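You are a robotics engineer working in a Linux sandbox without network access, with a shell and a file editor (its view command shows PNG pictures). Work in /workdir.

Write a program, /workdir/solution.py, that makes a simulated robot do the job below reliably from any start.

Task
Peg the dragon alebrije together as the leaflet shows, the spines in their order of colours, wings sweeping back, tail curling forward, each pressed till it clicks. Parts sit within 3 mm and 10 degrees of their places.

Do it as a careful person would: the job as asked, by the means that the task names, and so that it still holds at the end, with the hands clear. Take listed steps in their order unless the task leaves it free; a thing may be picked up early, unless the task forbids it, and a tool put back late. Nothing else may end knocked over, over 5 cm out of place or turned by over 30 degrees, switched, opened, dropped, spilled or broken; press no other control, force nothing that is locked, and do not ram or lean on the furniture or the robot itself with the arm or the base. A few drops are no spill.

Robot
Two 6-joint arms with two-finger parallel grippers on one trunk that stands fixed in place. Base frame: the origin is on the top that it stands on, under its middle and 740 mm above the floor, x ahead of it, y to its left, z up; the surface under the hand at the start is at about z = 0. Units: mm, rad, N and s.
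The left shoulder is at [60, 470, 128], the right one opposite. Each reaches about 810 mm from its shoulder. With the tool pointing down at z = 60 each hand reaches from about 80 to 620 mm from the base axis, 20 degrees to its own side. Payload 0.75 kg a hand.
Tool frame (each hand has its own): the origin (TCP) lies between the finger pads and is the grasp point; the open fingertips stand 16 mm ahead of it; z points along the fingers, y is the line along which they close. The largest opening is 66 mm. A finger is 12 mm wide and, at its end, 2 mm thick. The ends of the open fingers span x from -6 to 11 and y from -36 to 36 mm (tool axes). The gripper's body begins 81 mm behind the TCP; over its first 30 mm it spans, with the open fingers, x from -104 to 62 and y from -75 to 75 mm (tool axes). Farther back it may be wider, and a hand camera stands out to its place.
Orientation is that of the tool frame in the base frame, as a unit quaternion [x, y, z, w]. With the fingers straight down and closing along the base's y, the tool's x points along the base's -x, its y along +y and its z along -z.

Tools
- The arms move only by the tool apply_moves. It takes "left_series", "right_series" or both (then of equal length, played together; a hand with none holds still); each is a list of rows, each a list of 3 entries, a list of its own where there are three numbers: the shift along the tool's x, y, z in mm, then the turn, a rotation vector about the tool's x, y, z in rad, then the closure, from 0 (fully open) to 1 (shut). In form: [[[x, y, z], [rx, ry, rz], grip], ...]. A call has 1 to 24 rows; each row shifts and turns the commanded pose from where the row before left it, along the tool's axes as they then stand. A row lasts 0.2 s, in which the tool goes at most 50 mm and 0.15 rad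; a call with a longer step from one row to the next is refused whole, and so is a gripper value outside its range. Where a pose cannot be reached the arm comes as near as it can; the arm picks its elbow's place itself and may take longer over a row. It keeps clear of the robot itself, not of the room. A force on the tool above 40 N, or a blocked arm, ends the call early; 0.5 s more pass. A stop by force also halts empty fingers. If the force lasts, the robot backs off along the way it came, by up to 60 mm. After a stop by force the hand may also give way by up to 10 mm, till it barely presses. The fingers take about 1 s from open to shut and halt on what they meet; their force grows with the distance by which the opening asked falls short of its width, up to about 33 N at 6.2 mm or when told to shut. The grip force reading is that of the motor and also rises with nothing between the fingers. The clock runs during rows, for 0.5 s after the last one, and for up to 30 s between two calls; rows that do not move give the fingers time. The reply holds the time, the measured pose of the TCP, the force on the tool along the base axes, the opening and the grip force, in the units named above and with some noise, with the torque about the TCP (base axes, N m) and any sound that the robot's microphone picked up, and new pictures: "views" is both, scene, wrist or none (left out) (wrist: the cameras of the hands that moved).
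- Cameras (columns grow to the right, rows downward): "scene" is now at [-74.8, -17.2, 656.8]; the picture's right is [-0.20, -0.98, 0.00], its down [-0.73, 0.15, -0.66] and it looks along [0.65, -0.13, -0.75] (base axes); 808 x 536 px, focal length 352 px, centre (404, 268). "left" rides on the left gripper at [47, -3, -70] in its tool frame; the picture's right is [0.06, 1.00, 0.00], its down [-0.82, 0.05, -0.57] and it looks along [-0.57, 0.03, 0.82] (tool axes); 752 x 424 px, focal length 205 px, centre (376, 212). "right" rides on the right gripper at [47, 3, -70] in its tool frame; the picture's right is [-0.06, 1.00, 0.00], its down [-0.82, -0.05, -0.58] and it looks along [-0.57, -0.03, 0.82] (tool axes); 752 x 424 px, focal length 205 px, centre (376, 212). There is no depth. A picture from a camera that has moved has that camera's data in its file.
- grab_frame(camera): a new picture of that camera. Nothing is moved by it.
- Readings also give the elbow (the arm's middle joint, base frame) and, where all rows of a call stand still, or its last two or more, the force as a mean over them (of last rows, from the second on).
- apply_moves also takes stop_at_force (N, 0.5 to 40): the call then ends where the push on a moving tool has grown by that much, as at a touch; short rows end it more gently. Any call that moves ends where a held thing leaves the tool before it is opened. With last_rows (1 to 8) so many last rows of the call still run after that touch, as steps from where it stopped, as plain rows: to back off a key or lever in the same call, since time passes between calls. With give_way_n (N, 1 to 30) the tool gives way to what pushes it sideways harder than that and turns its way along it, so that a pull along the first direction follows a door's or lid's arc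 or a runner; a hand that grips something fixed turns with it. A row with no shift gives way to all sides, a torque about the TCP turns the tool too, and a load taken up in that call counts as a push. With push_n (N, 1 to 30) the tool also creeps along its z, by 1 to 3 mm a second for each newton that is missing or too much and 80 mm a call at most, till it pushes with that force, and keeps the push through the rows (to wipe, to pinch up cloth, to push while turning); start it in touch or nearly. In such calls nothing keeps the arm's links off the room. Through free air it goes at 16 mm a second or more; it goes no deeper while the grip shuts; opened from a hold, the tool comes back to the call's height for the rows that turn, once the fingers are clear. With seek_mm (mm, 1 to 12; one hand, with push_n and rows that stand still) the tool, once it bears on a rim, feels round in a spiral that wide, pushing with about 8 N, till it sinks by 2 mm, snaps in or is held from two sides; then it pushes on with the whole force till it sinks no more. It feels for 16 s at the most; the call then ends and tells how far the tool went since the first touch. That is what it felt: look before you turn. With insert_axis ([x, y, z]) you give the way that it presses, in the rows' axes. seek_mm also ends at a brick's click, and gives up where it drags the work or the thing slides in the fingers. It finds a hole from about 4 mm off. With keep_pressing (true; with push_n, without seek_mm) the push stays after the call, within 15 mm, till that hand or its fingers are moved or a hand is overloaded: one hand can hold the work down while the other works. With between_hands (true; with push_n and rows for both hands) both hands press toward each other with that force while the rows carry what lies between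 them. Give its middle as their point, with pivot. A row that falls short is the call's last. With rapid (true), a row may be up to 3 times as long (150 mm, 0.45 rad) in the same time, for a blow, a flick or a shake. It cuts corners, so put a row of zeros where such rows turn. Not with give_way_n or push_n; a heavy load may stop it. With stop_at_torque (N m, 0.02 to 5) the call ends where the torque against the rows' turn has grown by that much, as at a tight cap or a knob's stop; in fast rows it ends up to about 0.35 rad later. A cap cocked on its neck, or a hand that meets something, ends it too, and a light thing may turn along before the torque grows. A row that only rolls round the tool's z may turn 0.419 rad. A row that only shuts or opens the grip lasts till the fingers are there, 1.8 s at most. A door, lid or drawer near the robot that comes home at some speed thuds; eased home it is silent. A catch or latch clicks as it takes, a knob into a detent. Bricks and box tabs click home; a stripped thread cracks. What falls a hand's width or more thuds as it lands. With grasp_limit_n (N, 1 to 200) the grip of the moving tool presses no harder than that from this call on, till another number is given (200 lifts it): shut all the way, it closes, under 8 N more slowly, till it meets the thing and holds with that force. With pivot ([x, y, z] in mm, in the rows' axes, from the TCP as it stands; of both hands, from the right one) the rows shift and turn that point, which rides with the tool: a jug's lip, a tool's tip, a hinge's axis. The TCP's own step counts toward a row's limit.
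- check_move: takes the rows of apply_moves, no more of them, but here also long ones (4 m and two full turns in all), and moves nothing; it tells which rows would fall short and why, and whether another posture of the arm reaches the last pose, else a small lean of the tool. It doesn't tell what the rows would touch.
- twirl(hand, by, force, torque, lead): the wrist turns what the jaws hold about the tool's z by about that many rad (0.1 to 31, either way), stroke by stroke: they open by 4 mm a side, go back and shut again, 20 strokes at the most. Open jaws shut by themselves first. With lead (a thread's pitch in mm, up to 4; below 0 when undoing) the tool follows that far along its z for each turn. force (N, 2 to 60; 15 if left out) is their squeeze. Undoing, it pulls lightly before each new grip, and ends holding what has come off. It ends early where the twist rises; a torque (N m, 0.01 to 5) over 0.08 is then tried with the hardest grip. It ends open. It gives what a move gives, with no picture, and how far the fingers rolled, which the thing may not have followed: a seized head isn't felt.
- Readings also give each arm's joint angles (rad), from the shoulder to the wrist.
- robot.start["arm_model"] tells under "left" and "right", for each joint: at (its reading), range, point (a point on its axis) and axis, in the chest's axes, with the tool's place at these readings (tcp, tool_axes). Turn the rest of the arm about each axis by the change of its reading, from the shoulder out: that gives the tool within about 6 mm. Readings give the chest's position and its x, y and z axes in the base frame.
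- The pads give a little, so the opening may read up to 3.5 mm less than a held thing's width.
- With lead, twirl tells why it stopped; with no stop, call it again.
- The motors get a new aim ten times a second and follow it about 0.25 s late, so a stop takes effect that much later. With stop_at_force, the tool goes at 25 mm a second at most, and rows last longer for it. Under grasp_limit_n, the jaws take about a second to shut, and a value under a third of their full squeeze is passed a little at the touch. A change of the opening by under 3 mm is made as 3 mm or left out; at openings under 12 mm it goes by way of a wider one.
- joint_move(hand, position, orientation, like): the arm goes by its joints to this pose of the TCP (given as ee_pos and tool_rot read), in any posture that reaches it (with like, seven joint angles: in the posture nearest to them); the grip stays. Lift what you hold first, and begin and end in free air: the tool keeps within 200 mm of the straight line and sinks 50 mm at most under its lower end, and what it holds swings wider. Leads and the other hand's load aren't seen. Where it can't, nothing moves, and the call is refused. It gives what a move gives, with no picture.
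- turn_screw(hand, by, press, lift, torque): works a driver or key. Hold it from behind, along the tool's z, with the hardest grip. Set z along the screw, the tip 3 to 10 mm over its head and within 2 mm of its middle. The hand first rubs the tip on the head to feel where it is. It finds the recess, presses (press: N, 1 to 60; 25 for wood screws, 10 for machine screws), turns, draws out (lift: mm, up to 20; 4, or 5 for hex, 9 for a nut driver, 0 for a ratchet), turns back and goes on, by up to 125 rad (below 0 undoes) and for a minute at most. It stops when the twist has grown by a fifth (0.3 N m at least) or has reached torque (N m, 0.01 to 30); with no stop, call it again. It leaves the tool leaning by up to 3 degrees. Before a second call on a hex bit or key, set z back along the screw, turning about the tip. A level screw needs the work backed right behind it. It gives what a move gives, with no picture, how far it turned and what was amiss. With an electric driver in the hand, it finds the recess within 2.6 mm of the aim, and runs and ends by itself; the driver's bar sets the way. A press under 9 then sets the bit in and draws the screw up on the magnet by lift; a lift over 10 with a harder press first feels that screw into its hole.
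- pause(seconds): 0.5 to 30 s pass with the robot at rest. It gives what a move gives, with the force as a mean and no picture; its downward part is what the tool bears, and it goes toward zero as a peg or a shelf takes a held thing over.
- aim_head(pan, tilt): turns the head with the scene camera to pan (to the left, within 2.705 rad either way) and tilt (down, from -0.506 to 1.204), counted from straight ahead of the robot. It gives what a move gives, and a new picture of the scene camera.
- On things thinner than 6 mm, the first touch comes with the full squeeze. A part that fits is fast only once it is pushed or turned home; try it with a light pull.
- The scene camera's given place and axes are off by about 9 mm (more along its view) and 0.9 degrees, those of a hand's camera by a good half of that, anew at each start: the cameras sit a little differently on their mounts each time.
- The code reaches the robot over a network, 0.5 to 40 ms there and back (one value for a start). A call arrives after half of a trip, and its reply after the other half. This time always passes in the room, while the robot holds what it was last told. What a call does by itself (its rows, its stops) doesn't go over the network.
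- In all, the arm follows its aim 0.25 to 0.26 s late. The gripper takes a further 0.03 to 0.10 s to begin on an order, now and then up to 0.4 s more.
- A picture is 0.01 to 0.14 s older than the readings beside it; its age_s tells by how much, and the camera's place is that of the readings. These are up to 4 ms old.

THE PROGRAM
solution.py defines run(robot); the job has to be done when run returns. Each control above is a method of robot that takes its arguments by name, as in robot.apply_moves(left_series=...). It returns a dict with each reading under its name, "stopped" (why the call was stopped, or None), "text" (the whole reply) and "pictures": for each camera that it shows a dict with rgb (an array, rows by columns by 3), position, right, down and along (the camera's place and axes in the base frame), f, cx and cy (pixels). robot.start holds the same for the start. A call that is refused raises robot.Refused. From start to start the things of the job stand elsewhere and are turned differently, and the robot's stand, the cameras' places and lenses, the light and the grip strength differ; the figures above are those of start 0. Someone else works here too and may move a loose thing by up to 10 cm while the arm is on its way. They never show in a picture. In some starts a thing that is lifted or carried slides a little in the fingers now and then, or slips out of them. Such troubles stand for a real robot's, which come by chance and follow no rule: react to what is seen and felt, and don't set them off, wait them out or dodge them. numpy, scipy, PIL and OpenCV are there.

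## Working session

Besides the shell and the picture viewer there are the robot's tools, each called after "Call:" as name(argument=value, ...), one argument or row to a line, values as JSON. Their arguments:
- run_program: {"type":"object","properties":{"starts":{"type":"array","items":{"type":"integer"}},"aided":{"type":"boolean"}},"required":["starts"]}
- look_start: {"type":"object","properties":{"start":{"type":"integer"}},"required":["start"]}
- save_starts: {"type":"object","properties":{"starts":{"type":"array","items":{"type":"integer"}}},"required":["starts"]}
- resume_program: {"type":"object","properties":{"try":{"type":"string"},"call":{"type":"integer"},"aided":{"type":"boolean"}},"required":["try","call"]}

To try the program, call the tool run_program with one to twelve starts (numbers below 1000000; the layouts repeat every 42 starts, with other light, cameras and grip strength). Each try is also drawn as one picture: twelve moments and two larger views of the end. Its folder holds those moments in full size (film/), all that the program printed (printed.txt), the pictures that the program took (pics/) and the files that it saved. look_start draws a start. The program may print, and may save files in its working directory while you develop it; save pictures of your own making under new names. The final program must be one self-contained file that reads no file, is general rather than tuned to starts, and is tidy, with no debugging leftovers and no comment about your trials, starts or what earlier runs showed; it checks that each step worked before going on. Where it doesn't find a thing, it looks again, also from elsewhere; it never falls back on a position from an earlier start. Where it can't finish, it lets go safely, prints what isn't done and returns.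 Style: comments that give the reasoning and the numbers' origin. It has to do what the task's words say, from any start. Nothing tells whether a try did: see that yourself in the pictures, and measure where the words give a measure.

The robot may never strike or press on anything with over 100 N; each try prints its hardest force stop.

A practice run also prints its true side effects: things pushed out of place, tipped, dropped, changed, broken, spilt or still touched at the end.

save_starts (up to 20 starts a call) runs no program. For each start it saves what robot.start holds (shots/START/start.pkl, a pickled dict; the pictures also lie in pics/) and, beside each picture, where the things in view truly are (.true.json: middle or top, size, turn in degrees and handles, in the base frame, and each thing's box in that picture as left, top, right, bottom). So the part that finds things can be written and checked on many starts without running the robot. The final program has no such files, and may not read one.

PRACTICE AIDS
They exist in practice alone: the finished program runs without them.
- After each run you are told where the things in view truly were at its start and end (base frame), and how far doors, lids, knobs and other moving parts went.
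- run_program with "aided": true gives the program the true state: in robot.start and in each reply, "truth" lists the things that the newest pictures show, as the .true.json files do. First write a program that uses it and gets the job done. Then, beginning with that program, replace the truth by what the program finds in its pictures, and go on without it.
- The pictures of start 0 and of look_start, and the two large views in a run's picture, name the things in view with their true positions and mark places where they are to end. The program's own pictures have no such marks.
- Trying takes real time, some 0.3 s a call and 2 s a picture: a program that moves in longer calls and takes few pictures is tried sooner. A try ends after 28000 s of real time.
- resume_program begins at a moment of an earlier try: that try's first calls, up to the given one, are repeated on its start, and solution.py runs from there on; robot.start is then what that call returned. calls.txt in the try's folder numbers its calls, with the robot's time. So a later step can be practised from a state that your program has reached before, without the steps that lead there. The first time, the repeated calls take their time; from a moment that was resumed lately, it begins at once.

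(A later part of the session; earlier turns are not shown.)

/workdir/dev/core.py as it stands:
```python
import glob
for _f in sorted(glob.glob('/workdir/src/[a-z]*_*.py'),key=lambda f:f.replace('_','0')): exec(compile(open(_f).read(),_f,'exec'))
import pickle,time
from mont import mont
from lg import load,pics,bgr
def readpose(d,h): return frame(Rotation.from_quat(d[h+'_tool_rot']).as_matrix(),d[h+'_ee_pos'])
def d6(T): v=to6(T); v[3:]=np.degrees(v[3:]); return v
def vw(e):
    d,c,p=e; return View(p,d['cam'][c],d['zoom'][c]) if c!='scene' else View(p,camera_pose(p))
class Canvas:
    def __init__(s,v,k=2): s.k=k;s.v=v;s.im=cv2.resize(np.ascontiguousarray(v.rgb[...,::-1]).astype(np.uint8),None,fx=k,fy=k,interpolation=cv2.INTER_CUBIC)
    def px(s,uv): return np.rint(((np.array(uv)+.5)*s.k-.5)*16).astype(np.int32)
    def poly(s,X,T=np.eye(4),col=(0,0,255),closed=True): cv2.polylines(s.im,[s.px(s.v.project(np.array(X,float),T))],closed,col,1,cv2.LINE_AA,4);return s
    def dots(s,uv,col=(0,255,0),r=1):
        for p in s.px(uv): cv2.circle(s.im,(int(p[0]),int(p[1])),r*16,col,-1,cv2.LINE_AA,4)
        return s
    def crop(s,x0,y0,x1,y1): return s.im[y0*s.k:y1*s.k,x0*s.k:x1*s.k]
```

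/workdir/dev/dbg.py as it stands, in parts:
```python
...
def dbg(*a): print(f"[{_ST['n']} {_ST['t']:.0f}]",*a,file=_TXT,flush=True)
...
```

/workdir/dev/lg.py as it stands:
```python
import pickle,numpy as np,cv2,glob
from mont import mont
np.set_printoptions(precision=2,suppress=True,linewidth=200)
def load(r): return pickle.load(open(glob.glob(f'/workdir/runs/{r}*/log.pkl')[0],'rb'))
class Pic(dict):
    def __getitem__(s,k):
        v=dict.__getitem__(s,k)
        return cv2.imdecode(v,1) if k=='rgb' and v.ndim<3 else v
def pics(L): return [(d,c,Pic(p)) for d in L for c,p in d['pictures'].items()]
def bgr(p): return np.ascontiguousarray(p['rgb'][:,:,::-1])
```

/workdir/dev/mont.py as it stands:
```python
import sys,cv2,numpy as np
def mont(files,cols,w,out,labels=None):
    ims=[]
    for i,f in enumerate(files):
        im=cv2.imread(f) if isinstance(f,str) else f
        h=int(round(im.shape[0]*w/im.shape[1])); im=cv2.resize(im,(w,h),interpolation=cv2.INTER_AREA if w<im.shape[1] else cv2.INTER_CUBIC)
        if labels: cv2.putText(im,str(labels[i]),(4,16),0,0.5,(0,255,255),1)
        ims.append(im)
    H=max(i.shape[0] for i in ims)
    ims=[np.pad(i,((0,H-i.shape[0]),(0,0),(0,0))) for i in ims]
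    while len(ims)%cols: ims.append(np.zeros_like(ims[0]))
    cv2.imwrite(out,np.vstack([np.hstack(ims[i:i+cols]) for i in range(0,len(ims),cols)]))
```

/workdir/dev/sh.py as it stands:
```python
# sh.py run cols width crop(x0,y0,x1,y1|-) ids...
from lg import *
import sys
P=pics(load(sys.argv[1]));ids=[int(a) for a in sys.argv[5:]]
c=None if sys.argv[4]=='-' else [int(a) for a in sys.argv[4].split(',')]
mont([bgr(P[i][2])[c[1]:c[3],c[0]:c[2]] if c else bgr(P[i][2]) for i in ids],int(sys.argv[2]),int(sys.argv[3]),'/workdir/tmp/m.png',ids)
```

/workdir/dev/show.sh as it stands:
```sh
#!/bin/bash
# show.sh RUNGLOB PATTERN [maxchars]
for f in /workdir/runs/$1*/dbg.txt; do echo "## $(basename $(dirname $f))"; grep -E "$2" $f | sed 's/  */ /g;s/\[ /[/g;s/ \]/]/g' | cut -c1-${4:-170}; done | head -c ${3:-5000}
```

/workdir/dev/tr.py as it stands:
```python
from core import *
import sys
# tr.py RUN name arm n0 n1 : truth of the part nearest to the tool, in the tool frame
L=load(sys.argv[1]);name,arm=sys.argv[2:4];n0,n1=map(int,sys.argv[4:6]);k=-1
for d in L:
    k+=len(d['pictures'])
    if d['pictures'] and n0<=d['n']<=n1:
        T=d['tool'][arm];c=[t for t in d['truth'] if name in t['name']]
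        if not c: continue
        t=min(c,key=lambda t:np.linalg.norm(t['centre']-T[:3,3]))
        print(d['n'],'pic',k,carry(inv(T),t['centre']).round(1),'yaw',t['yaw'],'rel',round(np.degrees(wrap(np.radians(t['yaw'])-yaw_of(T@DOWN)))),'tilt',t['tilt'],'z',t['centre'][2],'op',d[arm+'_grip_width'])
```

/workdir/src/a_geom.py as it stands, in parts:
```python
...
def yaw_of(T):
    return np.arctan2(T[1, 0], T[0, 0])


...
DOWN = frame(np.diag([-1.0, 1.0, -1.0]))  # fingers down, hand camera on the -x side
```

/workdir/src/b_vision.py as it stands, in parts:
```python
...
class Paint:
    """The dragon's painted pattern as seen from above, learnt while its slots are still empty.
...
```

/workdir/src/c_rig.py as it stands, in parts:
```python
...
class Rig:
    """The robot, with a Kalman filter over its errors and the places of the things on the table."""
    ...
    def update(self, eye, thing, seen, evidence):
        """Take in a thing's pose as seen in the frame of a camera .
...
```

```bash
cd /workdir; dev/show.sh 034_start0 'SLIDE|slid|dragon grip|TROUBLE|REPLY|hover|survey|room' 5000 230; dev/show.sh 034_start2 'SLIDE|slid|dragon grip|TROUBLE|REPLY|survey' 3000 200
```

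```text
## 034_start0
[3 7] travel right [349.23 -135.76 196.53] room 76 0
[4 12] travel right [372.11 -60.16 192.41] room 70 0
[5 15] travel right [339.57 -95.96 179.98] room 86 0
[7 20] travel right [270.8 -351.42 171.27] room 111 0
[9 26] travel right [262.01 -390.51 137.06] room 128 0
[11 32] travel right [264.56 -308.62 145.08] room 129 0
[12 37] travel right [287.82 -456.79 298.62] room 134 0
[13 42] travel left [342.54 -78.54 184.26] room 64 0
[14 47] travel left [356.15 -24.49 190.45] room 47 0
[15 50] travel left [352.21 -54.39 188.61] room 77 0
[17 53] travel left [236.28 255.22 147.99] room 155 0
[19 59] travel left [235.91 247.63 146.55] room 177 0
[21 66] travel left [226.14 312.8 129.2] room 169 0
[22 71] travel left [284.94 465.15 298.32] room 182 0
[23 76] room red spine -31
[23 76] SLIDE left 138.0 8 [295.47 38.36] 31.595628561101773
[24 78] travel left [391.9 70.42 147.56] room 53 0
[28 86] REPLY stopped (left hand): the force on the tool passed its limit at 49 N (the readings are from after the stop); the commanded pose is now the measured one ['stopped (left hand): the force on the tool passed its limit at 
[28 86] TROUBLE the left arm was stopped (stopped (left hand): the force on the tool passed its limit at 49 N (the readings are from after the stop); the commanded pose is now the measured one)
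[28 86] travel left [288.57 463.64 298.24] room 164 0
[30 92] survey dragon [63.6 7.1 0. 0. 0. 6.88]
[30 92] survey left board [6.91 5.68 0. 0. 0. 0.]
[30 92] survey right board [-16.49 0.08 0. 0. 0. 0.]
[30 92] room red spine -31
[30 92] SLIDE left 138.0 8 [290.96 33.52] 30.50406878617564
[31 95] travel left [385.42 122.08 144.19] room 147 0
[32 98] travel left [333.96 7.8 222.89] room 76 0
[33 104] TROUBLE the dragon needed a second look
[33 104] travel left [288.16 465.65 297.73] room 142 0
[35 110] survey dragon [-12.71 6.81 0. 0. 0. 6.88]
[35 110] survey left board [6.91 5.68 0. 0. 0. 0.]
[35 110] survey right board [0. 0. 0. 0. 0. 0.]
[35 110] room red spine -31
[35 110] SLIDE left 138.0 11 [237.98 18.78] 24.487396643113325
[36 113] travel left [407.91 136.17 146.78] room 131 0
[42 122] hover [[2.5, 0.6, -1.6], [-0.6, -0.9, 0.8]] [-0.54 -0.38 -0.04]
[43 124] dragon grip 45.9 [1.04 -1.67 4.85]
[44 128] REPLY stopped in row 17 (left hand): the held thing left the tool; the commanded pose is now the measured one ['stopped in row 17 (left hand): the held thing left the tool; the commanded pose is now the measured one']
[48 133] TROUBLE the left arm was stopped (stopped in row 17 (left hand): the held thing left the tool; the commanded pose is now the measured one)
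[48 133] travel left [286.99 465.31 297.45] room 139 0
[51 140] survey dragon [-37.21 -59.13 0. 0. 0. 30.94]
[51 140] survey left board [6.96 5.62 0. 0. 0. 0.]
[51 140] survey right board [1.98 7.75 0. 0. 0. 0.]
[51 140] room red spine -31
[51 140] SLIDE left 138.0 7 [239.18 16.36] 23.86079096827341
[52 143] travel left [368.1 87.97 147.03] room 117 0
[56 152] hover [[-0.0, 0.0, 0.7]] [0.24 0.15 0.14]
[57 153] dragon grip 46.2 [1.13 -1.55 4.12]
[58 158] REPLY stopped in row 19 (left hand): the held thing left the tool; the commanded pose is now the measured one ['stopped in row 19 (left hand): the held thing left the tool; the commanded pose is now the measured one']
[62 163] TROUBLE the left arm was stopped (stopped in row 19 (left hand): the held thing left the tool; the commanded pose is now the measured one)
[62 163] travel left [286.45 465.24 297.41] room 151 0
[65 170] survey dragon [-33.63 -73.03 0. 0. 0. 27.5]
[65 170] survey left board [6.96 5.62 0. 0. 0. 0.]
[65 170] survey right board [0. 0. 0. 0. 0. 0.]
## 034_start2
[24 76] SLIDE right -146.0 14 [205.26 43.34] 132.0226279964881
[33 91] dragon grip 42.0 [1.13 0.44 3.85]
[34 95] REPLY stopped in row 14 (right hand): the held thing left the tool; the commanded pose is now the measured one ['stopped in row 14 (right hand): the held thing left the tool; the commanded pos
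[38 100] TROUBLE the right arm was stopped (stopped in row 14 (right hand): the held thing left the tool; the commanded pose is now the measured one)
[41 107] survey dragon [18.99 71.05 0. 0. 0. 27.5]
[41 107] survey left board [5.84 6.77 0. 0. 0. 0.]
[41 107] survey right board [-8.81 -1.57 0. 0. 0. 0.]
[41 107] SLIDE right -146.0 13 [204.16 40.97] 132.46425118666593
[48 122] dragon grip 42.3 [-0.9 -1.04 3.43]
[49 126] REPLY stopped in row 15 (right hand): the held thing left the tool; the commanded pose is now the measured one ['stopped in row 15 (right hand): the held thing left the tool; the commanded po
[53 132] TROUBLE the right arm was stopped (stopped in row 15 (right hand): the held thing left the tool; the commanded pose is now the measured one)
[55 138] survey dragon [18.83 59.58 0. 0. 0. 24.06]
[55 138] survey left board [5.84 6.77 0. 0. 0. 0.]
[55 138] survey right board [-8.81 -1.57 0. 0. 0. 0.]
[55 138] SLIDE right -146.0 12 [189.63 32.17] 133.90972649404614
[62 153] dragon grip 41.7 [1.35 1.23 4.8]
[63 158] REPLY stopped in row 17 (right hand): the held thing left the tool; the commanded pose is now the measured one ['stopped in row 17 (right hand): the held thing left the tool; the commanded po
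[67 164] TROUBLE the right arm was stopped (stopped in row 17 (right hand): the held thing left the tool; the commanded pose is now the measured one)
[69 170] survey dragon [22.42 55.65 0. 0. 0. 20.63]
[69 170] survey left board [5.84 6.77 0. 0. 0. 0.]
[69 170] survey right board [-8.81 -1.57 0. 0. 0. 0.]
[69 170] SLIDE right -146.0 11 [204.89 42.88] 131.93556350510661
[76 185] dragon grip 42.6 [-0.99 -0.93 3.4]
[77 190] REPLY stopped in row 18 (right hand): the held thing left the tool; the commanded pose is now the measured one ['stopped in row 18 (right hand): the held thing left the tool; the commanded po
[81 194] TROUBLE the right arm was stopped (stopped in row 18 (right hand): the held thing left the tool; the commanded pose is now the measured one)
[84 202] survey dragon [17.65 66.52 0. 0. 0. 27.5]
[84 202] survey left board [5.84 6.77 0. 0. 0. 0.]
[84 202] survey right board [-8.81 -1.57 0. 0. 0. 0.]
```

View /workdir/runs/034_start1/film.png

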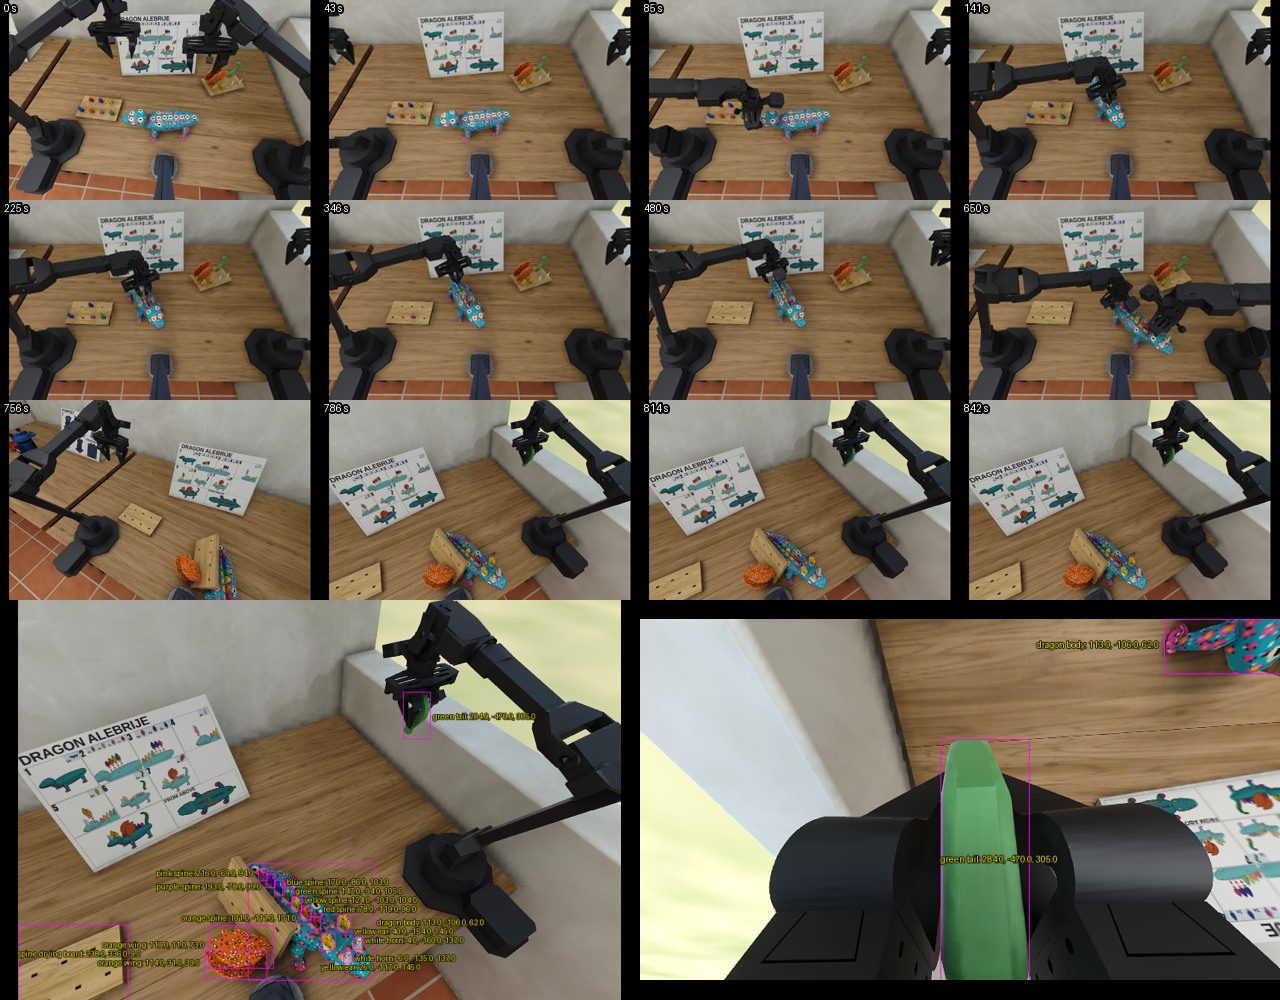

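```bash
cd /workdir && dev/show.sh '034_start[1356]' 'SLIDE|slid|dragon grip|TROUBLE|survey dragon' 6000 150; dev/show.sh 032 'SLIDE|slid|dragon grip' 1000 150; sed -n '/^\[23 /,/^\[28 /p' runs/034_start0/dbg.txt | cut -c1-200
```

```text
## 034_start1
[23 77] SLIDE left -146.0 14 [253.9 39.79] 24.57269958420863
[31 90] dragon grip 42.1 [-0.21 -1.16 6.64]
[37 106] TROUBLE the left arm was stopped (stopped in row 19 (left hand): the held thing left the tool; the commanded pose is now the measured one)
[39 112] survey dragon [17.04 18.7 0. 0. 0. 3.44]
[266 418] dragon grip 48.4 [-0.06 -0.99 5.2]
[310 470] SLIDE left 138.0 10 [155.5 -82.34] 42.81704476309073
[317 484] dragon grip 47.2 [2.37 -3.02 5.59]
[319 492] slid [8.5 -2. 4.39 0.75 1.01 -0.79] [-4.14 13.51 -0.04] 42.9
[329 505] dragon grip 47.2 [0.38 -1.75 3.13]
[379 569] TROUBLE the horn has not clicked
[387 585] survey dragon [1.86 19.91 0. 0. 0. 6.88]
[393 598] dragon grip 46.8 [-0.31 0.13 4.93]
[496 746] TROUBLE the dragon is not where it was
[505 774] TROUBLE the dragon is not where it was
[514 801] TROUBLE the dragon is not where it was
[523 829] TROUBLE the dragon is not where it was
## 034_start3
[238 366] SLIDE left 138.0 6 [246.52 -81.07] 157.226714969325
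[248 379] dragon grip 47.4 [-0.48 -0.98 4.98]
[249 384] slid [-7.87 4.92 5.27 -0.58 0.64 -3.15] [2.8 -6.78 3.25] 42.5
[253 389] SLIDE left 138.0 2 [244.94 -79.03] 157.5723701761932
[259 399] dragon grip 47.3 [-0.47 0.35 4.65]
[260 401] slid [-14.41 6. 1.02 0.21 -0.22 -3.73] [4.66 -10.19 8.62] 45.7
[270 416] dragon grip 47.6 [0.57 -3.35 5.9]
## 034_start5
[23 79] SLIDE left 138.0 5 [262.09 53.63] 71.02434833816562
[31 93] dragon grip 46.4 [2.94 -4.24 6.97]
[36 100] TROUBLE the left arm was stopped (stopped in row 9 (left hand): the held thing left the tool; the commanded pose is now the measured one)
[38 106] survey dragon [-43.92 -4.8 0. 0. 0. 0.]
[38 106] SLIDE left 138.0 5 [277.41 67.62] 78.56679024816665
[44 118] dragon grip 46.4 [1.12 -1.45 5.07]
[49 126] TROUBLE the left arm was stopped (stopped in row 9 (left hand): the held thing left the tool; the commanded pose is now the measured one)
[51 131] survey dragon [-43.11 -8.79 0. 0. 0. 6.88]
[343 521] dragon grip 46.4 [0.8 -1.36 5.97]
[468 690] SLIDE left 138.0 7 [265.36 -88.53] 135.5070905889857
[475 703] dragon grip 44.5 [-0.13 0.76 4.39]
[480 714] TROUBLE the left arm was stopped (stopped in row 24 (left hand): the held thing left the tool; the commanded pose is now the measured one)
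[482 719] survey dragon [-17.43 4.03 0. 0. 0. -3.44]
## 034_start6
[251 405] dragon grip 47.6 [1.22 -1.72 5.97]
[377 584] SLIDE left 138.0 7 [261.25 -63.24] 145.7761657634813
[384 597] dragon grip 47.6 [-0.98 0.93 3.74]
[386 604] slid [0.12 6.2 4.73 -1.15 0.54 -1.27] [-1.94 12.4 -0.04] 43.2
[553 801] TROUBLE the wing did not find its slot
[556 808] survey dragon [-4.27 6.76 0. 0. 0. 0.]
[616 865] TROUBLE the wing did not find its slot
[619 872] survey dragon [-4.27 6.76 0. 0. 0. 0.]
[684 934] TROUBLE the wing did not find its slot
[687 941] survey dragon [-0.89 8.9 0. 0. 0. 0.]
[760 1009] TROUBLE the wing did not find its slot
[763 1016] survey dragon [8.01 9.79 0. 0. 0. 0.]
## 032_start4
[237 362] SLIDE left 138.0 7 [251.89 -67.27] 159.05264067411844
[244 377] dragon grip 46.6 [-0.45 -1.74 5.58]
[245 382] slid [3.62 3.79 6.61 -0.99 0.51 -0.48] [-1.83 14.24 -0.18] 41.8
[255 396] dragon grip 44.2 [-0.44 -2.64 6.65]
[23 76] ===== red spine board
[23 76] room red spine -31
[23 76] SLIDE left 138.0 8 [295.47  38.36] 31.595628561101773
[24 78]   travel left [391.9   70.42 147.56] room 53 0
[25 82] PIC 13 left
[25 82] left dragon innov [-11.63 -14.11  -5.05   0.03  -0.1    1.11] True -> [395.96 -75.48  83.63]
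[28 86] REPLY stopped (left hand): the force on the tool passed its limit at 49 N (the readings are from after the stop); the commanded pose is now the measured one ['stopped (left hand): the force on
```

View /workdir/runs/034_start0/film.png

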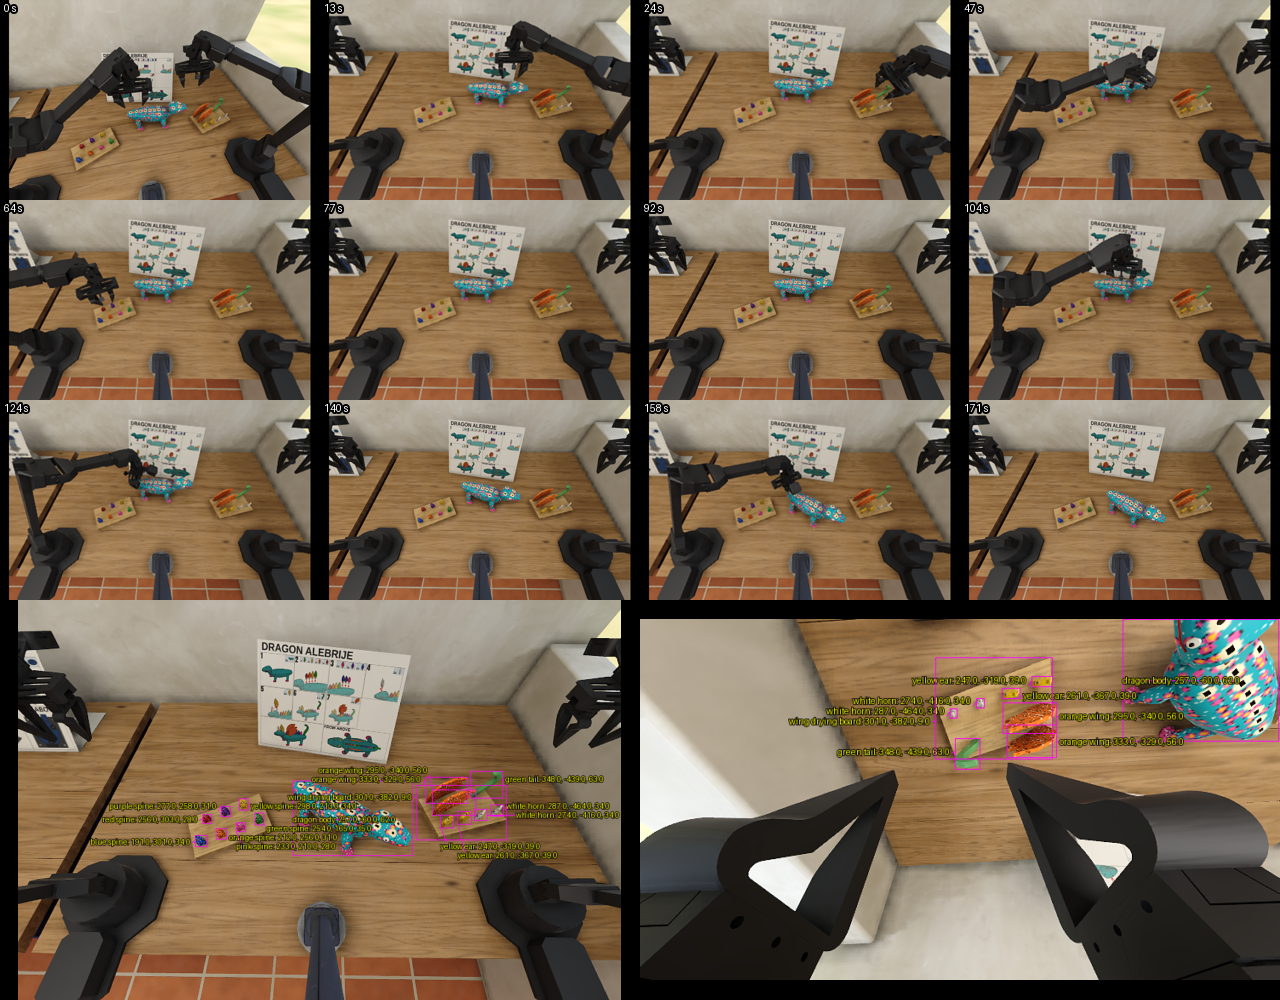

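```bash
cd /workdir/dev && cat > td.py <<'E'
from core import *
import sys
# td.py RUN name thing n0 n1 : truth vs filter
L=load(sys.argv[1]);name,thing=sys.argv[2:4];n0,n1=map(int,sys.argv[4:6]);k=-1
for d in L:
    k+=len(d['pictures'])
    if d['pictures'] and n0<=d['n']<=n1:
        c=[t for t in d['truth'] if name in t['name']]
        if c: t=c[0];print(d['n'],'pic',k,*d['pictures'],t['centre'],t['yaw'],t['tilt'],'est',(d['state'][Rig.THINGS[thing]]*[1,1,57.3]).round(1),*[ (d['tool'][a][:3,3].round(),round(np.degrees(yaw_of(d['tool'][a]@DOWN)))) for a in d['pictures'] if a!='scene'])
E
python3 td.py 034_start0 'dragon body' dragon 10 70 | cut -c1-170;  python3 td.py 034_start2 'dragon body' dragon 22 60 | cut -c1-170; python3 td.py 034_start5 'dragon body' dragon 22 55 | cut -c1-170
```

```text
10 pic 5 right [392.0, -4.0, 62.0] 85.0 0 est [385.8 -71.8  86. ] (array([ 269., -401.,  147.]), 16)
12 pic 6 right [392.0, -4.0, 62.0] 85.0 0 est [385.2 -66.8  85.6] (array([ 284., -308.,  158.]), -74)
14 pic 7 left [392.0, -4.0, 62.0] 85.0 0 est [385.5 -66.6  84.1] (array([340., -78., 170.]), -36)
15 pic 8 left [392.0, -4.0, 62.0] 85.0 0 est [385.5 -66.6  84.1] (array([355., -26., 179.]), -21)
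16 pic 9 left [392.0, -4.0, 62.0] 85.0 0 est [385.5 -66.6  84.1] (array([351., -54., 186.]), -35)
18 pic 10 left [392.0, -4.0, 62.0] 85.0 0 est [385.5 -66.6  84.1] (array([238., 255., 152.]), -63)
20 pic 11 left [392.0, -4.0, 62.0] 85.0 0 est [385.5 -66.6  84.1] (array([242., 247., 153.]), 25)
22 pic 12 left [392.0, -4.0, 62.0] 85.0 0 est [385.5 -66.6  84.1] (array([229., 313., 134.]), -65)
25 pic 13 left [392.0, -4.0, 62.0] 85.0 0 est [385.5 -66.6  84.1] (array([400.,  70., 137.]), -96)
30 pic 14 scene [392.0, -4.0, 62.0] 85.0 0 est [396.  -75.5  83.6]
32 pic 15 left [392.0, -4.0, 62.0] 85.0 0 est [396.  -11.5  90.5] (array([394., 125., 143.]), -89)
33 pic 16 left [392.0, -4.0, 62.0] 85.0 0 est [402.    3.4  84.3] (array([342.,   8., 219.]), -6)
35 pic 17 scene [392.0, -4.0, 62.0] 85.0 0 est [403.    3.8  84.5]
37 pic 18 left [392.0, -4.0, 62.0] 85.0 0 est [403.    3.8  84.5] (array([418., 141., 147.]), -95)
48 pic 19 left [344.0, -41.0, 62.0] 70.0 0 est [402.5   3.4  85. ] (array([430., 121., 149.]), -134)
51 pic 20 scene [344.0, -41.0, 62.0] 70.0 0 est [328.2  24.4  45.4]
53 pic 21 left [344.0, -41.0, 62.0] 70.0 0 est [344.2 -43.6  76.4] (array([376.,  88., 149.]), -104)
62 pic 22 left [257.0, -60.0, 62.0] 56.0 0 est [355.4 -34.7  70.3] (array([378.,  79., 148.]), -149)
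65 pic 23 scene [257.0, -60.0, 62.0] 56.0 0 est [256.2  10.3  30.4]
23 pic 12 left [203.0, -167.0, 62.0] 176.0 0 est [ 206.  -167.3  177. ] (array([283., 278., 133.]), -76)
27 pic 13 right [203.0, -167.0, 62.0] 176.0 0 est [ 205.3 -166.7  177. ] (array([ 352., -174.,  182.]), 177)
38 pic 14 right [195.0, -153.0, 62.0] 178.0 0 est [ 205.  -166.7  177. ] (array([ 370., -170.,  185.]), 150)
41 pic 15 scene [195.0, -153.0, 62.0] 178.0 0 est [ 241.2 -102.   150. ]
44 pic 16 right [195.0, -153.0, 62.0] 178.0 0 est [ 189.2 -154.   177.5] (array([ 334., -162.,  192.]), 177)
53 pic 17 right [191.0, -118.0, 62.0] 172.0 0 est [ 195.9 -151.9  178.5] (array([ 363., -152.,  186.]), 147)
55 pic 18 scene [191.0, -118.0, 62.0] 172.0 0 est [237.6 -77.8 147.4]
58 pic 19 right [191.0, -118.0, 62.0] 172.0 0 est [ 189.6 -117.8  171.4] (array([ 335., -141.,  186.]), 171)
22 pic 12 left [291.0, -23.0, 62.0] 79.0 0 est [292.  -21.2  78.5] (array([246., 406., 133.]), -104)
25 pic 13 left [291.0, -23.0, 62.0] 79.0 0 est [292.1 -21.4  78.5] (array([320., 113., 154.]), -101)
36 pic 14 left [288.0, -10.0, 62.0] 80.0 0 est [292.2 -21.3  78.5] (array([313., 171., 149.]), -101)
38 pic 15 scene [288.0, -10.0, 62.0] 80.0 0 est [281.4  36.6  78.6]
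40 pic 16 left [288.0, -10.0, 62.0] 80.0 0 est [277.4  -7.4  78.6] (array([305., 125., 161.]), -101)
49 pic 17 left [286.0, -1.0, 62.0] 84.0 0 est [289.1  -7.6  79.6] (array([307., 179., 149.]), -101)
51 pic 18 scene [286.0, -1.0, 62.0] 84.0 0 est [275.   45.5  78.5]
53 pic 19 left [286.0, -1.0, 62.0] 84.0 0 est [275.    1.5  85.4] (array([273., 378., 134.]), -104)
55 pic 20 left [286.0, -1.0, 62.0] 84.0 0 est [275.    1.5  85.4] (array([275., 377.,  89.]), -105)
```

```bash
cd /workdir && sed -n '/===== tail/,/TROUBLE/p' runs/034_start1/dbg.txt | head -24 | sed 's/  */ /g' | cut -c1-170; sed -n '/^\[340 /,/^\[380 /p' runs/034_start1/dbg.txt | grep -v PIC | sed 's/  */ /g' | cut -c1-170 | head -30; grep -E 'PECK wing|closed' runs/034_start6/dbg.txt | tail -28 | head -9 | sed 's/  */ /g' | cut -c1-200; cd dev;  python3 tr.py 034_start6 wing right 440 540 | head -20
```

```text
[471 704] ===== tail board
[471 704] room tail 50
[476 710] PIC 81 left
[476 710] travel left [296.6 475.76 297.77] room 6 1
[478 716] travel right [ 504.77 -317.74 165.39] room 58 0
[479 721] PIC 82 right
[479 721] right right board innov [ 0.67 1.09 0.2 0.09 0.12 -0.13] True -> [ 455.45 -282.35 -67.04]
[481 723] PIC 83 right
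[481 723] right right board innov [ 0.15 0.01 -0.11 -0.02 0.12 -0.04] True -> [ 455.42 -282.43 -67.06]
[489 730] hover [[0.6, 1.7, 0.6], [-0.8, -0.6, -1.1], [0.1, -0.0, 1.6], [-0.0, 0.7, 0.2]] [ 0.24 -0.09 -0. ]
[490 731] closed 10.9 [5.96 1.84 5.44] [ 0.29 -0. 1.47 0.08 0.16 -0.16]
[493 734] PIC 84 right
[493 734] NOT SEEN right board
[493 734] travel right [217.21 -17.4 185.78] room 105 0
[494 739] PIC 85 right
[494 739] NOT SEEN dragon
[494 739] travel right [165.82 -88.69 238.32] room 72 0
[495 743] PIC 86 right
[495 743] NOT SEEN dragon
[495 743] travel right [172.33 -75.78 238.29] room 69 0
[496 746] PIC 87 right
[496 746] NOT SEEN dragon
[496 746] TROUBLE the dragon is not where it was
[501 758] ===== tail hand
[340 519] right right board innov [ 0.08 0.61 0.31 0.07 -0.12 0.24] True -> [ 454.63 -283.3 -67.13]
[340 519] travel right [ 71.95 -166.5 217.79] room 50 0
[341 524] right dragon innov [-0.49 2.79 -0.07 0.03 0.1 -0.44] True -> [154.76 -77.1 42.35]
[343 527] right dragon innov [-0.57 0.28 -0.16 0.08 0.1 0.02] True -> [154.68 -77.09 42.36]
[347 531] hover [[-1.1, 1.3, -3.9], [0.1, -0.0, 0.0]] [ 0.3 0.01 -0.15]
[348 531] PECK horn (0, 0) 4 [-0.06 0.07 2.99] [-0.57 0.24 -5.3 ] 4.1
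[349 533] press 8 6.1 [ 0.55 -0.6 11.54] 10.9
[350 535] press 13 6.2 [ 0.54 -0.94 16.91] 10.9
[351 536] press 18 7.7 [-0.01 -2.43 19.49] 10.9
[352 538] press 24 11.5 [-0.48 -6.31 26.85] 10.9
[353 540] press 30 11.5 [-0.51 -8.21 34.06] 10.9
[361 549] right dragon innov [-0.67 0.24 -0.37 0.01 0.2 -0.14] True -> [154.64 -76.72 42.22]
[370 557] hover [[-0.2, 0.6, 1.9], [-0.6, -0.7, 2.3], [1.1, 1.1, -0.2], [-0.4, -0.1, -1.8]] [-0.24 -0.05 0.11]
[371 559] press 8 7.6 [0.56 3.44 9.67] 0.0
[372 561] press 14 7.8 [ 0.74 3.16 17.96] 0.0
[373 562] press 20 7.7 [ 0.36 2.85 23.87] 0.0
[374 564] press 25 7.7 [ 0.45 1.71 29.9 ] 0.0
[375 566] press 30 7.8 [ 0.04 -0.38 35.56] 0.0
[379 569] TROUBLE the horn has not clicked
[384 574] travel left [296.55 475.79 297.76] room 86 0
[385 580] travel right [ 294.29 -468.19 299.13] room 78 0
[387 585] rough dragon 0.53 [142.64 -60.72] 49.09503782182863
[387 585] rough left board 0.85 [244.04 335.74] -94.53914466580039
[387 585] rough right board 0.93 [ 454.71 -283.3 ] -67.1411192251418
[387 585] survey dragon [ 1.86 19.91 0. 0. 0. 6.88]
[387 585] survey left board [-0.15 8. 0. 0. 0. -3.44]
[387 585] survey right board [0. 0. 0. 0. 0. 0.]
[387 585] ===== horn slot
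[388 587] travel left [232.26 38.09 144.25] room 117 0
[389 592] left dragon innov [ -4.75 -21.14 -0.3 0.04 0.02 -6.49] True -> [155.61 -78.2 42.62]
[398 624] closed 11.2 [-0.23 -1.03 4.97] [ 0.72 -0.31 0.75 0.02 -0.02 0.15]
[443 679] closed 5.6 [ 0.42 -1.06 4.43] [ 0.02 -0.58 0.77 -0.02 -0.44 0.43]
[458 700] PECK wing (0, 0) 4 [-0.32 0.53 4.94] [ 0.21 0.82 -4.17] 5.0 [ 0.45 0.28 -6.97] 4.1
[477 728] closed 5.6 [1.2 1.05 6.94] [ 0.41 0.21 0.79 0.16 -0.01 0. ]
[499 754] PECK wing (0, 0) 3 [ 0.27 -0.31 3.42] [ 0.49 -0.92 -0.89] 9.3
[506 761] PECK wing (0, 0) 3 [ 0.1 -0.08 4.53] [ 0.22 -0.38 -0.99] 10.0
[519 772] PECK wing (1.8, 0) 4 [1.68 0.04 2.19] [ 1.96 -0.3 -1.13] 13.2
[528 779] PECK wing (-1.8, 0) 4 [-1.49 0.07 1.85] [-1.14 -0.2 -0.75] 14.6
[543 792] PECK wing (0, 1.6) 4 [-0.14 1.01 4.06] [ 0.08 0.41 -0.75] 14.7
440 pic 79 [-31.9   4.1  36.4] yaw -55.0 rel 0 tilt 3 z 56.0 op 17.2
446 pic 80 [-27.2   2.   -4.7] yaw -55.0 rel 1 tilt 3 z 136.0 op 5.6
448 pic 81 [-23.7  -2.7  -4.9] yaw 148.0 rel 0 tilt 2 z 196.0 op 5.6
450 pic 82 [-23.6  -2.3  -5. ] yaw 148.0 rel 0 tilt 1 z 160.0 op 5.6
470 pic 83 [-35.6   3.2  85.8] yaw -55.0 rel 1 tilt 3 z 56.0 op 16.0
472 pic 84 [-30.8   4.5  36.1] yaw -55.0 rel 0 tilt 3 z 56.0 op 16.0
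480 pic 85 [-27.4   1.7  -3.7] yaw -55.0 rel 0 tilt 3 z 135.0 op 5.6
482 pic 86 [-25.7  -1.8  -2.1] yaw 148.0 rel 0 tilt 5 z 182.0 op 5.6
484 pic 87 [-24.6  -2.5  -2.2] yaw 148.0 rel 0 tilt 5 z 141.0 op 5.6
503 pic 88 [-25.4  -1.6  -0.7] yaw 148.0 rel 0 tilt 6 z 157.0 op 5.6
510 pic 89 [-25.6  -2.8  -0.5] yaw 148.0 rel 0 tilt 6 z 157.0 op 5.6
523 pic 90 [-25.2  -2.1  -0.9] yaw 148.0 rel 0 tilt 6 z 155.0 op 5.6
532 pic 91 [-25.3  -2.1  -1.4] yaw 148.0 rel 1 tilt 6 z 159.0 op 5.6
```

```bash
cd /workdir/dev && python3 sh.py 034_start6 4 450 226,30,526,330 80 81 82 84 85 86 87 91; python3 - <<'E'
from core import *
P=pics(load('034_start1'));print(P[83][2]['f'])
ims=[bgr(P[i][2]) for i in (83,84)]
P=pics(load('034_start3'))
import re
txt=open(glob.glob('/workdir/runs/034_start3/dbg.txt')[0]).read().split('\n')
ids=[int(txt[i-1].split()[3]) for i,l in enumerate(txt) if 'NOT SEEN right board' in l];print(ids)
ims+=[bgr(P[i][2]) for i in ids[:4]]
mont(ims,2,700,'/workdir/tmp/m2.png',list(range(len(ims))))
E
```

```text
204.6
[66, 83, 87, 88]
```

View /workdir/tmp/m.png

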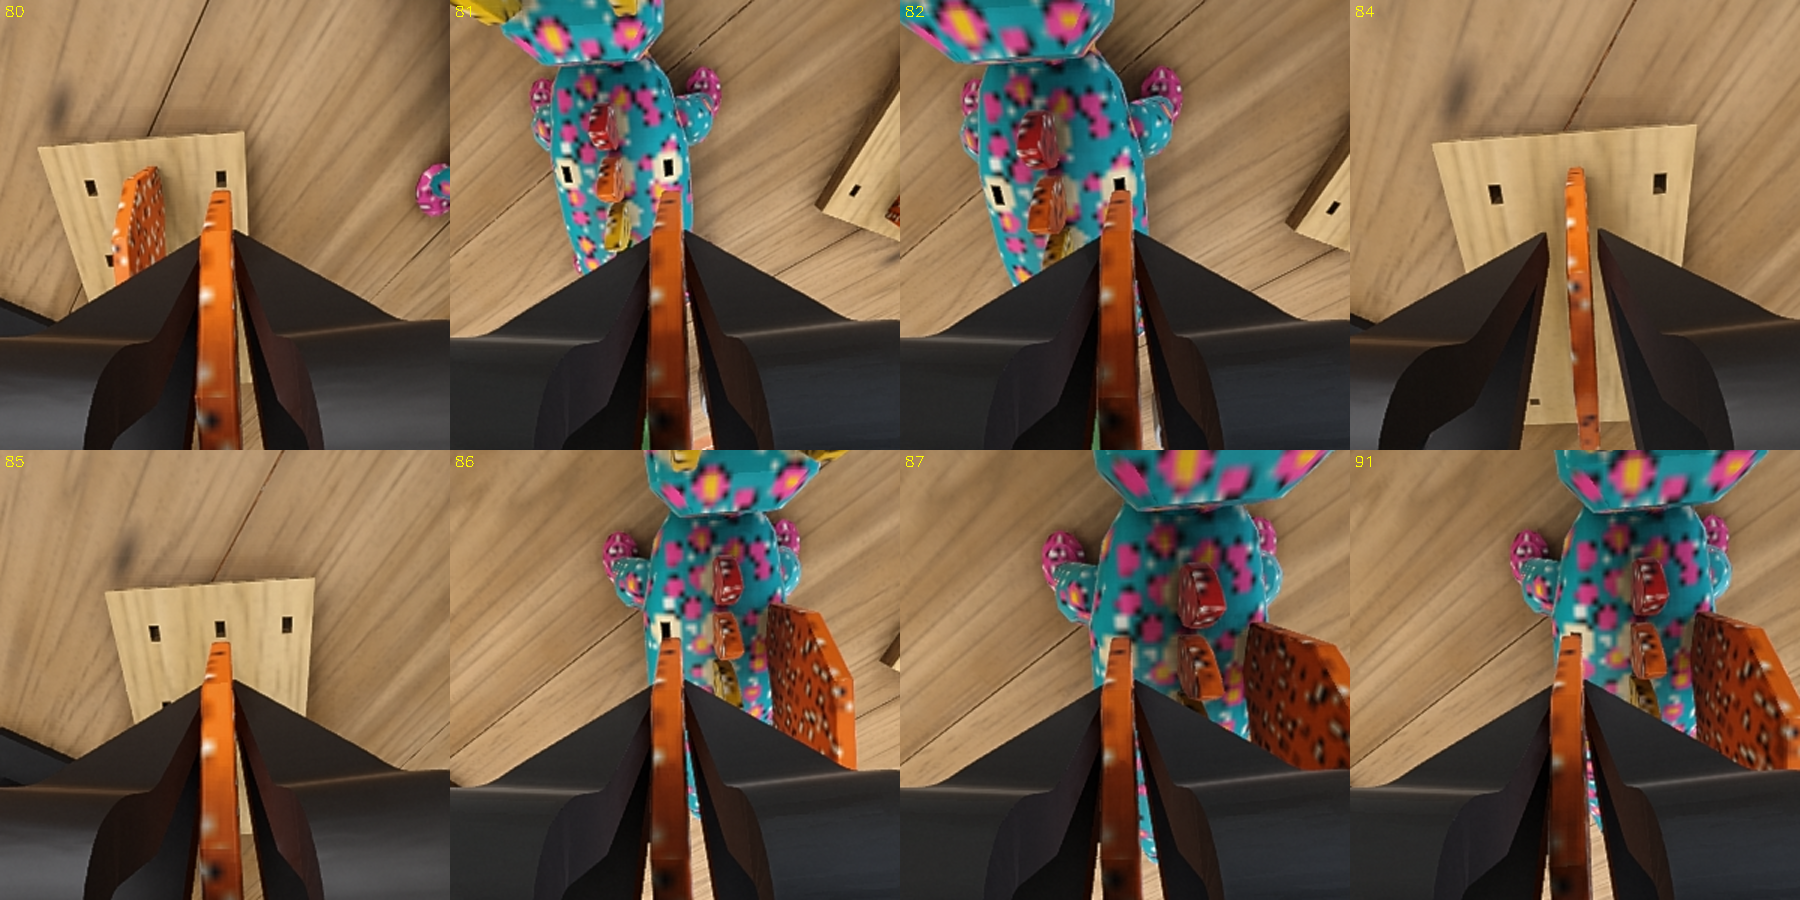

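View /workdir/tmp/m2.png

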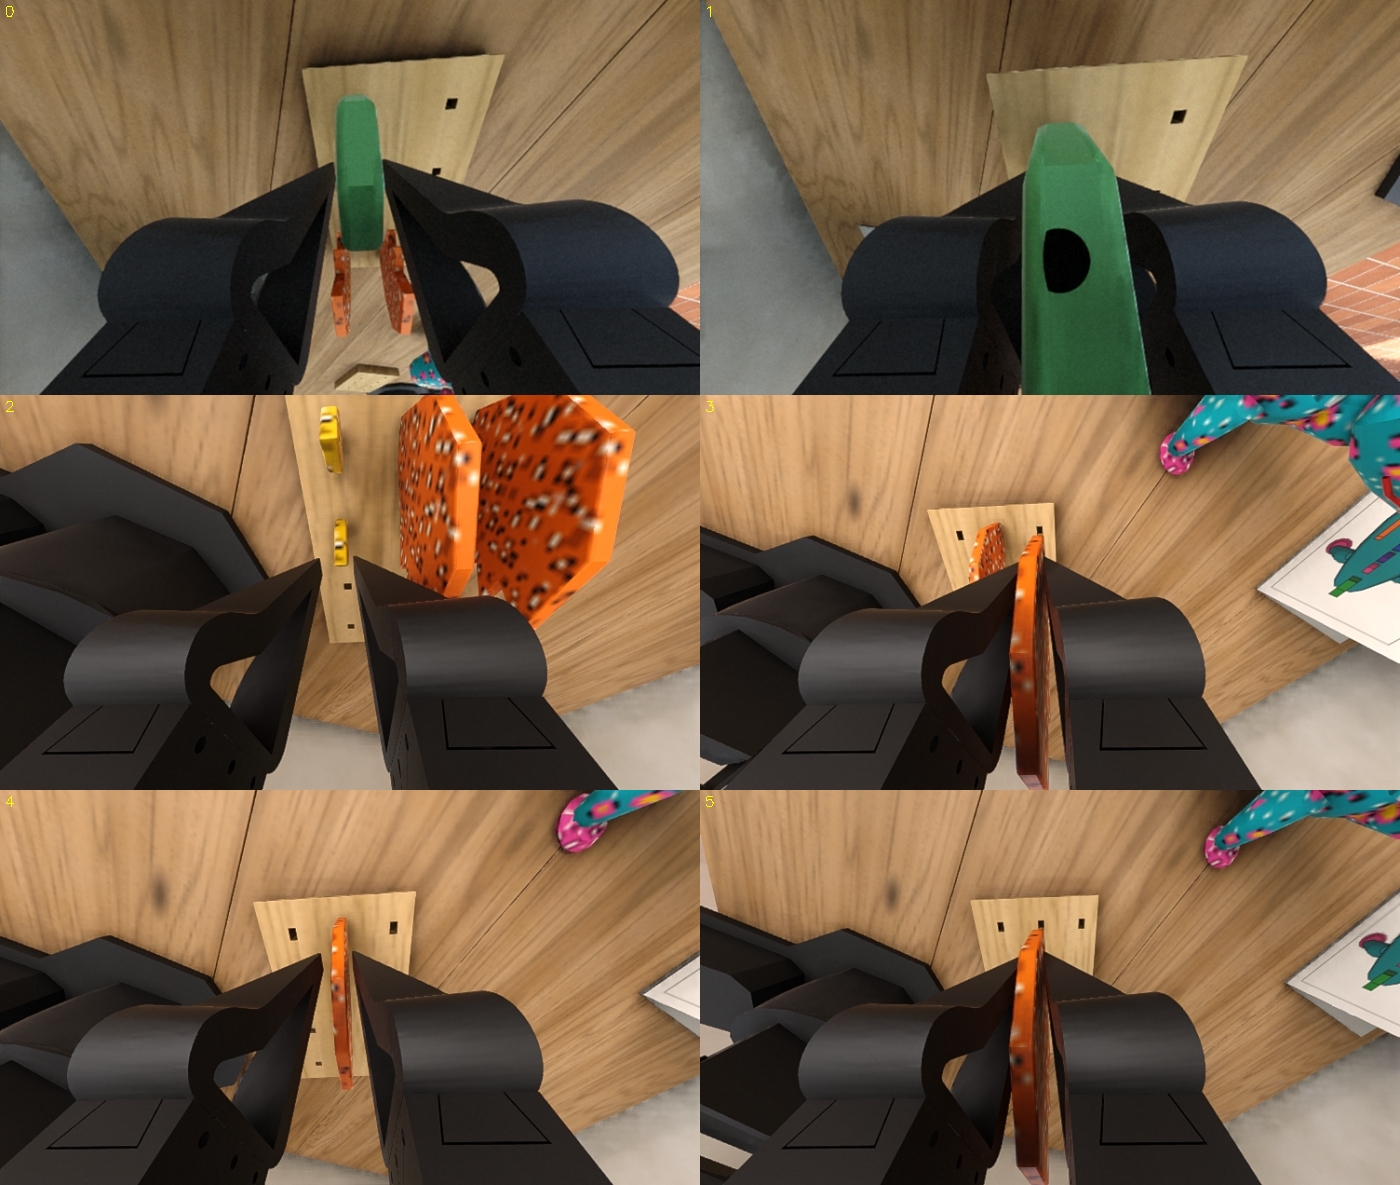

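```bash
cd /workdir/dev
python3 - <<'E'
from core import *
ims=[]
for r in('034_start0','034_start3'):
    p=Paint();p.__dict__.update(pickle.load(open(f'/workdir/runs/{r}/paint.pkl','rb')))
    pat=p.colour/(p.weight[...,None]+1e-9);ims.append(cv2.resize((pat*p.valid[...,None])[...,::-1].astype(np.uint8),None,fx=3,fy=3))
cv2.imwrite('/workdir/tmp/m.png',np.vstack(ims))
E
grep -E 'dragon' ../runs/034_start0/dbg.txt | head -9 | cut -c1-150
```

```text
[3 7] rough dragon 0.7 [340. -96.] 91.58199489201043
[4 12] right dragon innov [16.19 -9.24 -3.05  3.74 -2.43 -4.26] True -> [370.53 -96.62  87.  ]
[5 15] right dragon innov [ 24.05 -11.55   0.62   0.2   -0.35   1.16] True -> [385.76 -74.24  86.44]
[6 19] NOT SEEN dragon
[14 47] NOT SEEN dragon
[15 50] NOT SEEN dragon
[16 52] NOT SEEN dragon
[25 82] left dragon innov [-11.63 -14.11  -5.05   0.03  -0.1    1.11] True -> [395.96 -75.48  83.63]
[30 92] rough dragon 0.69 [395.96 -11.48] 90.50406878617568
```

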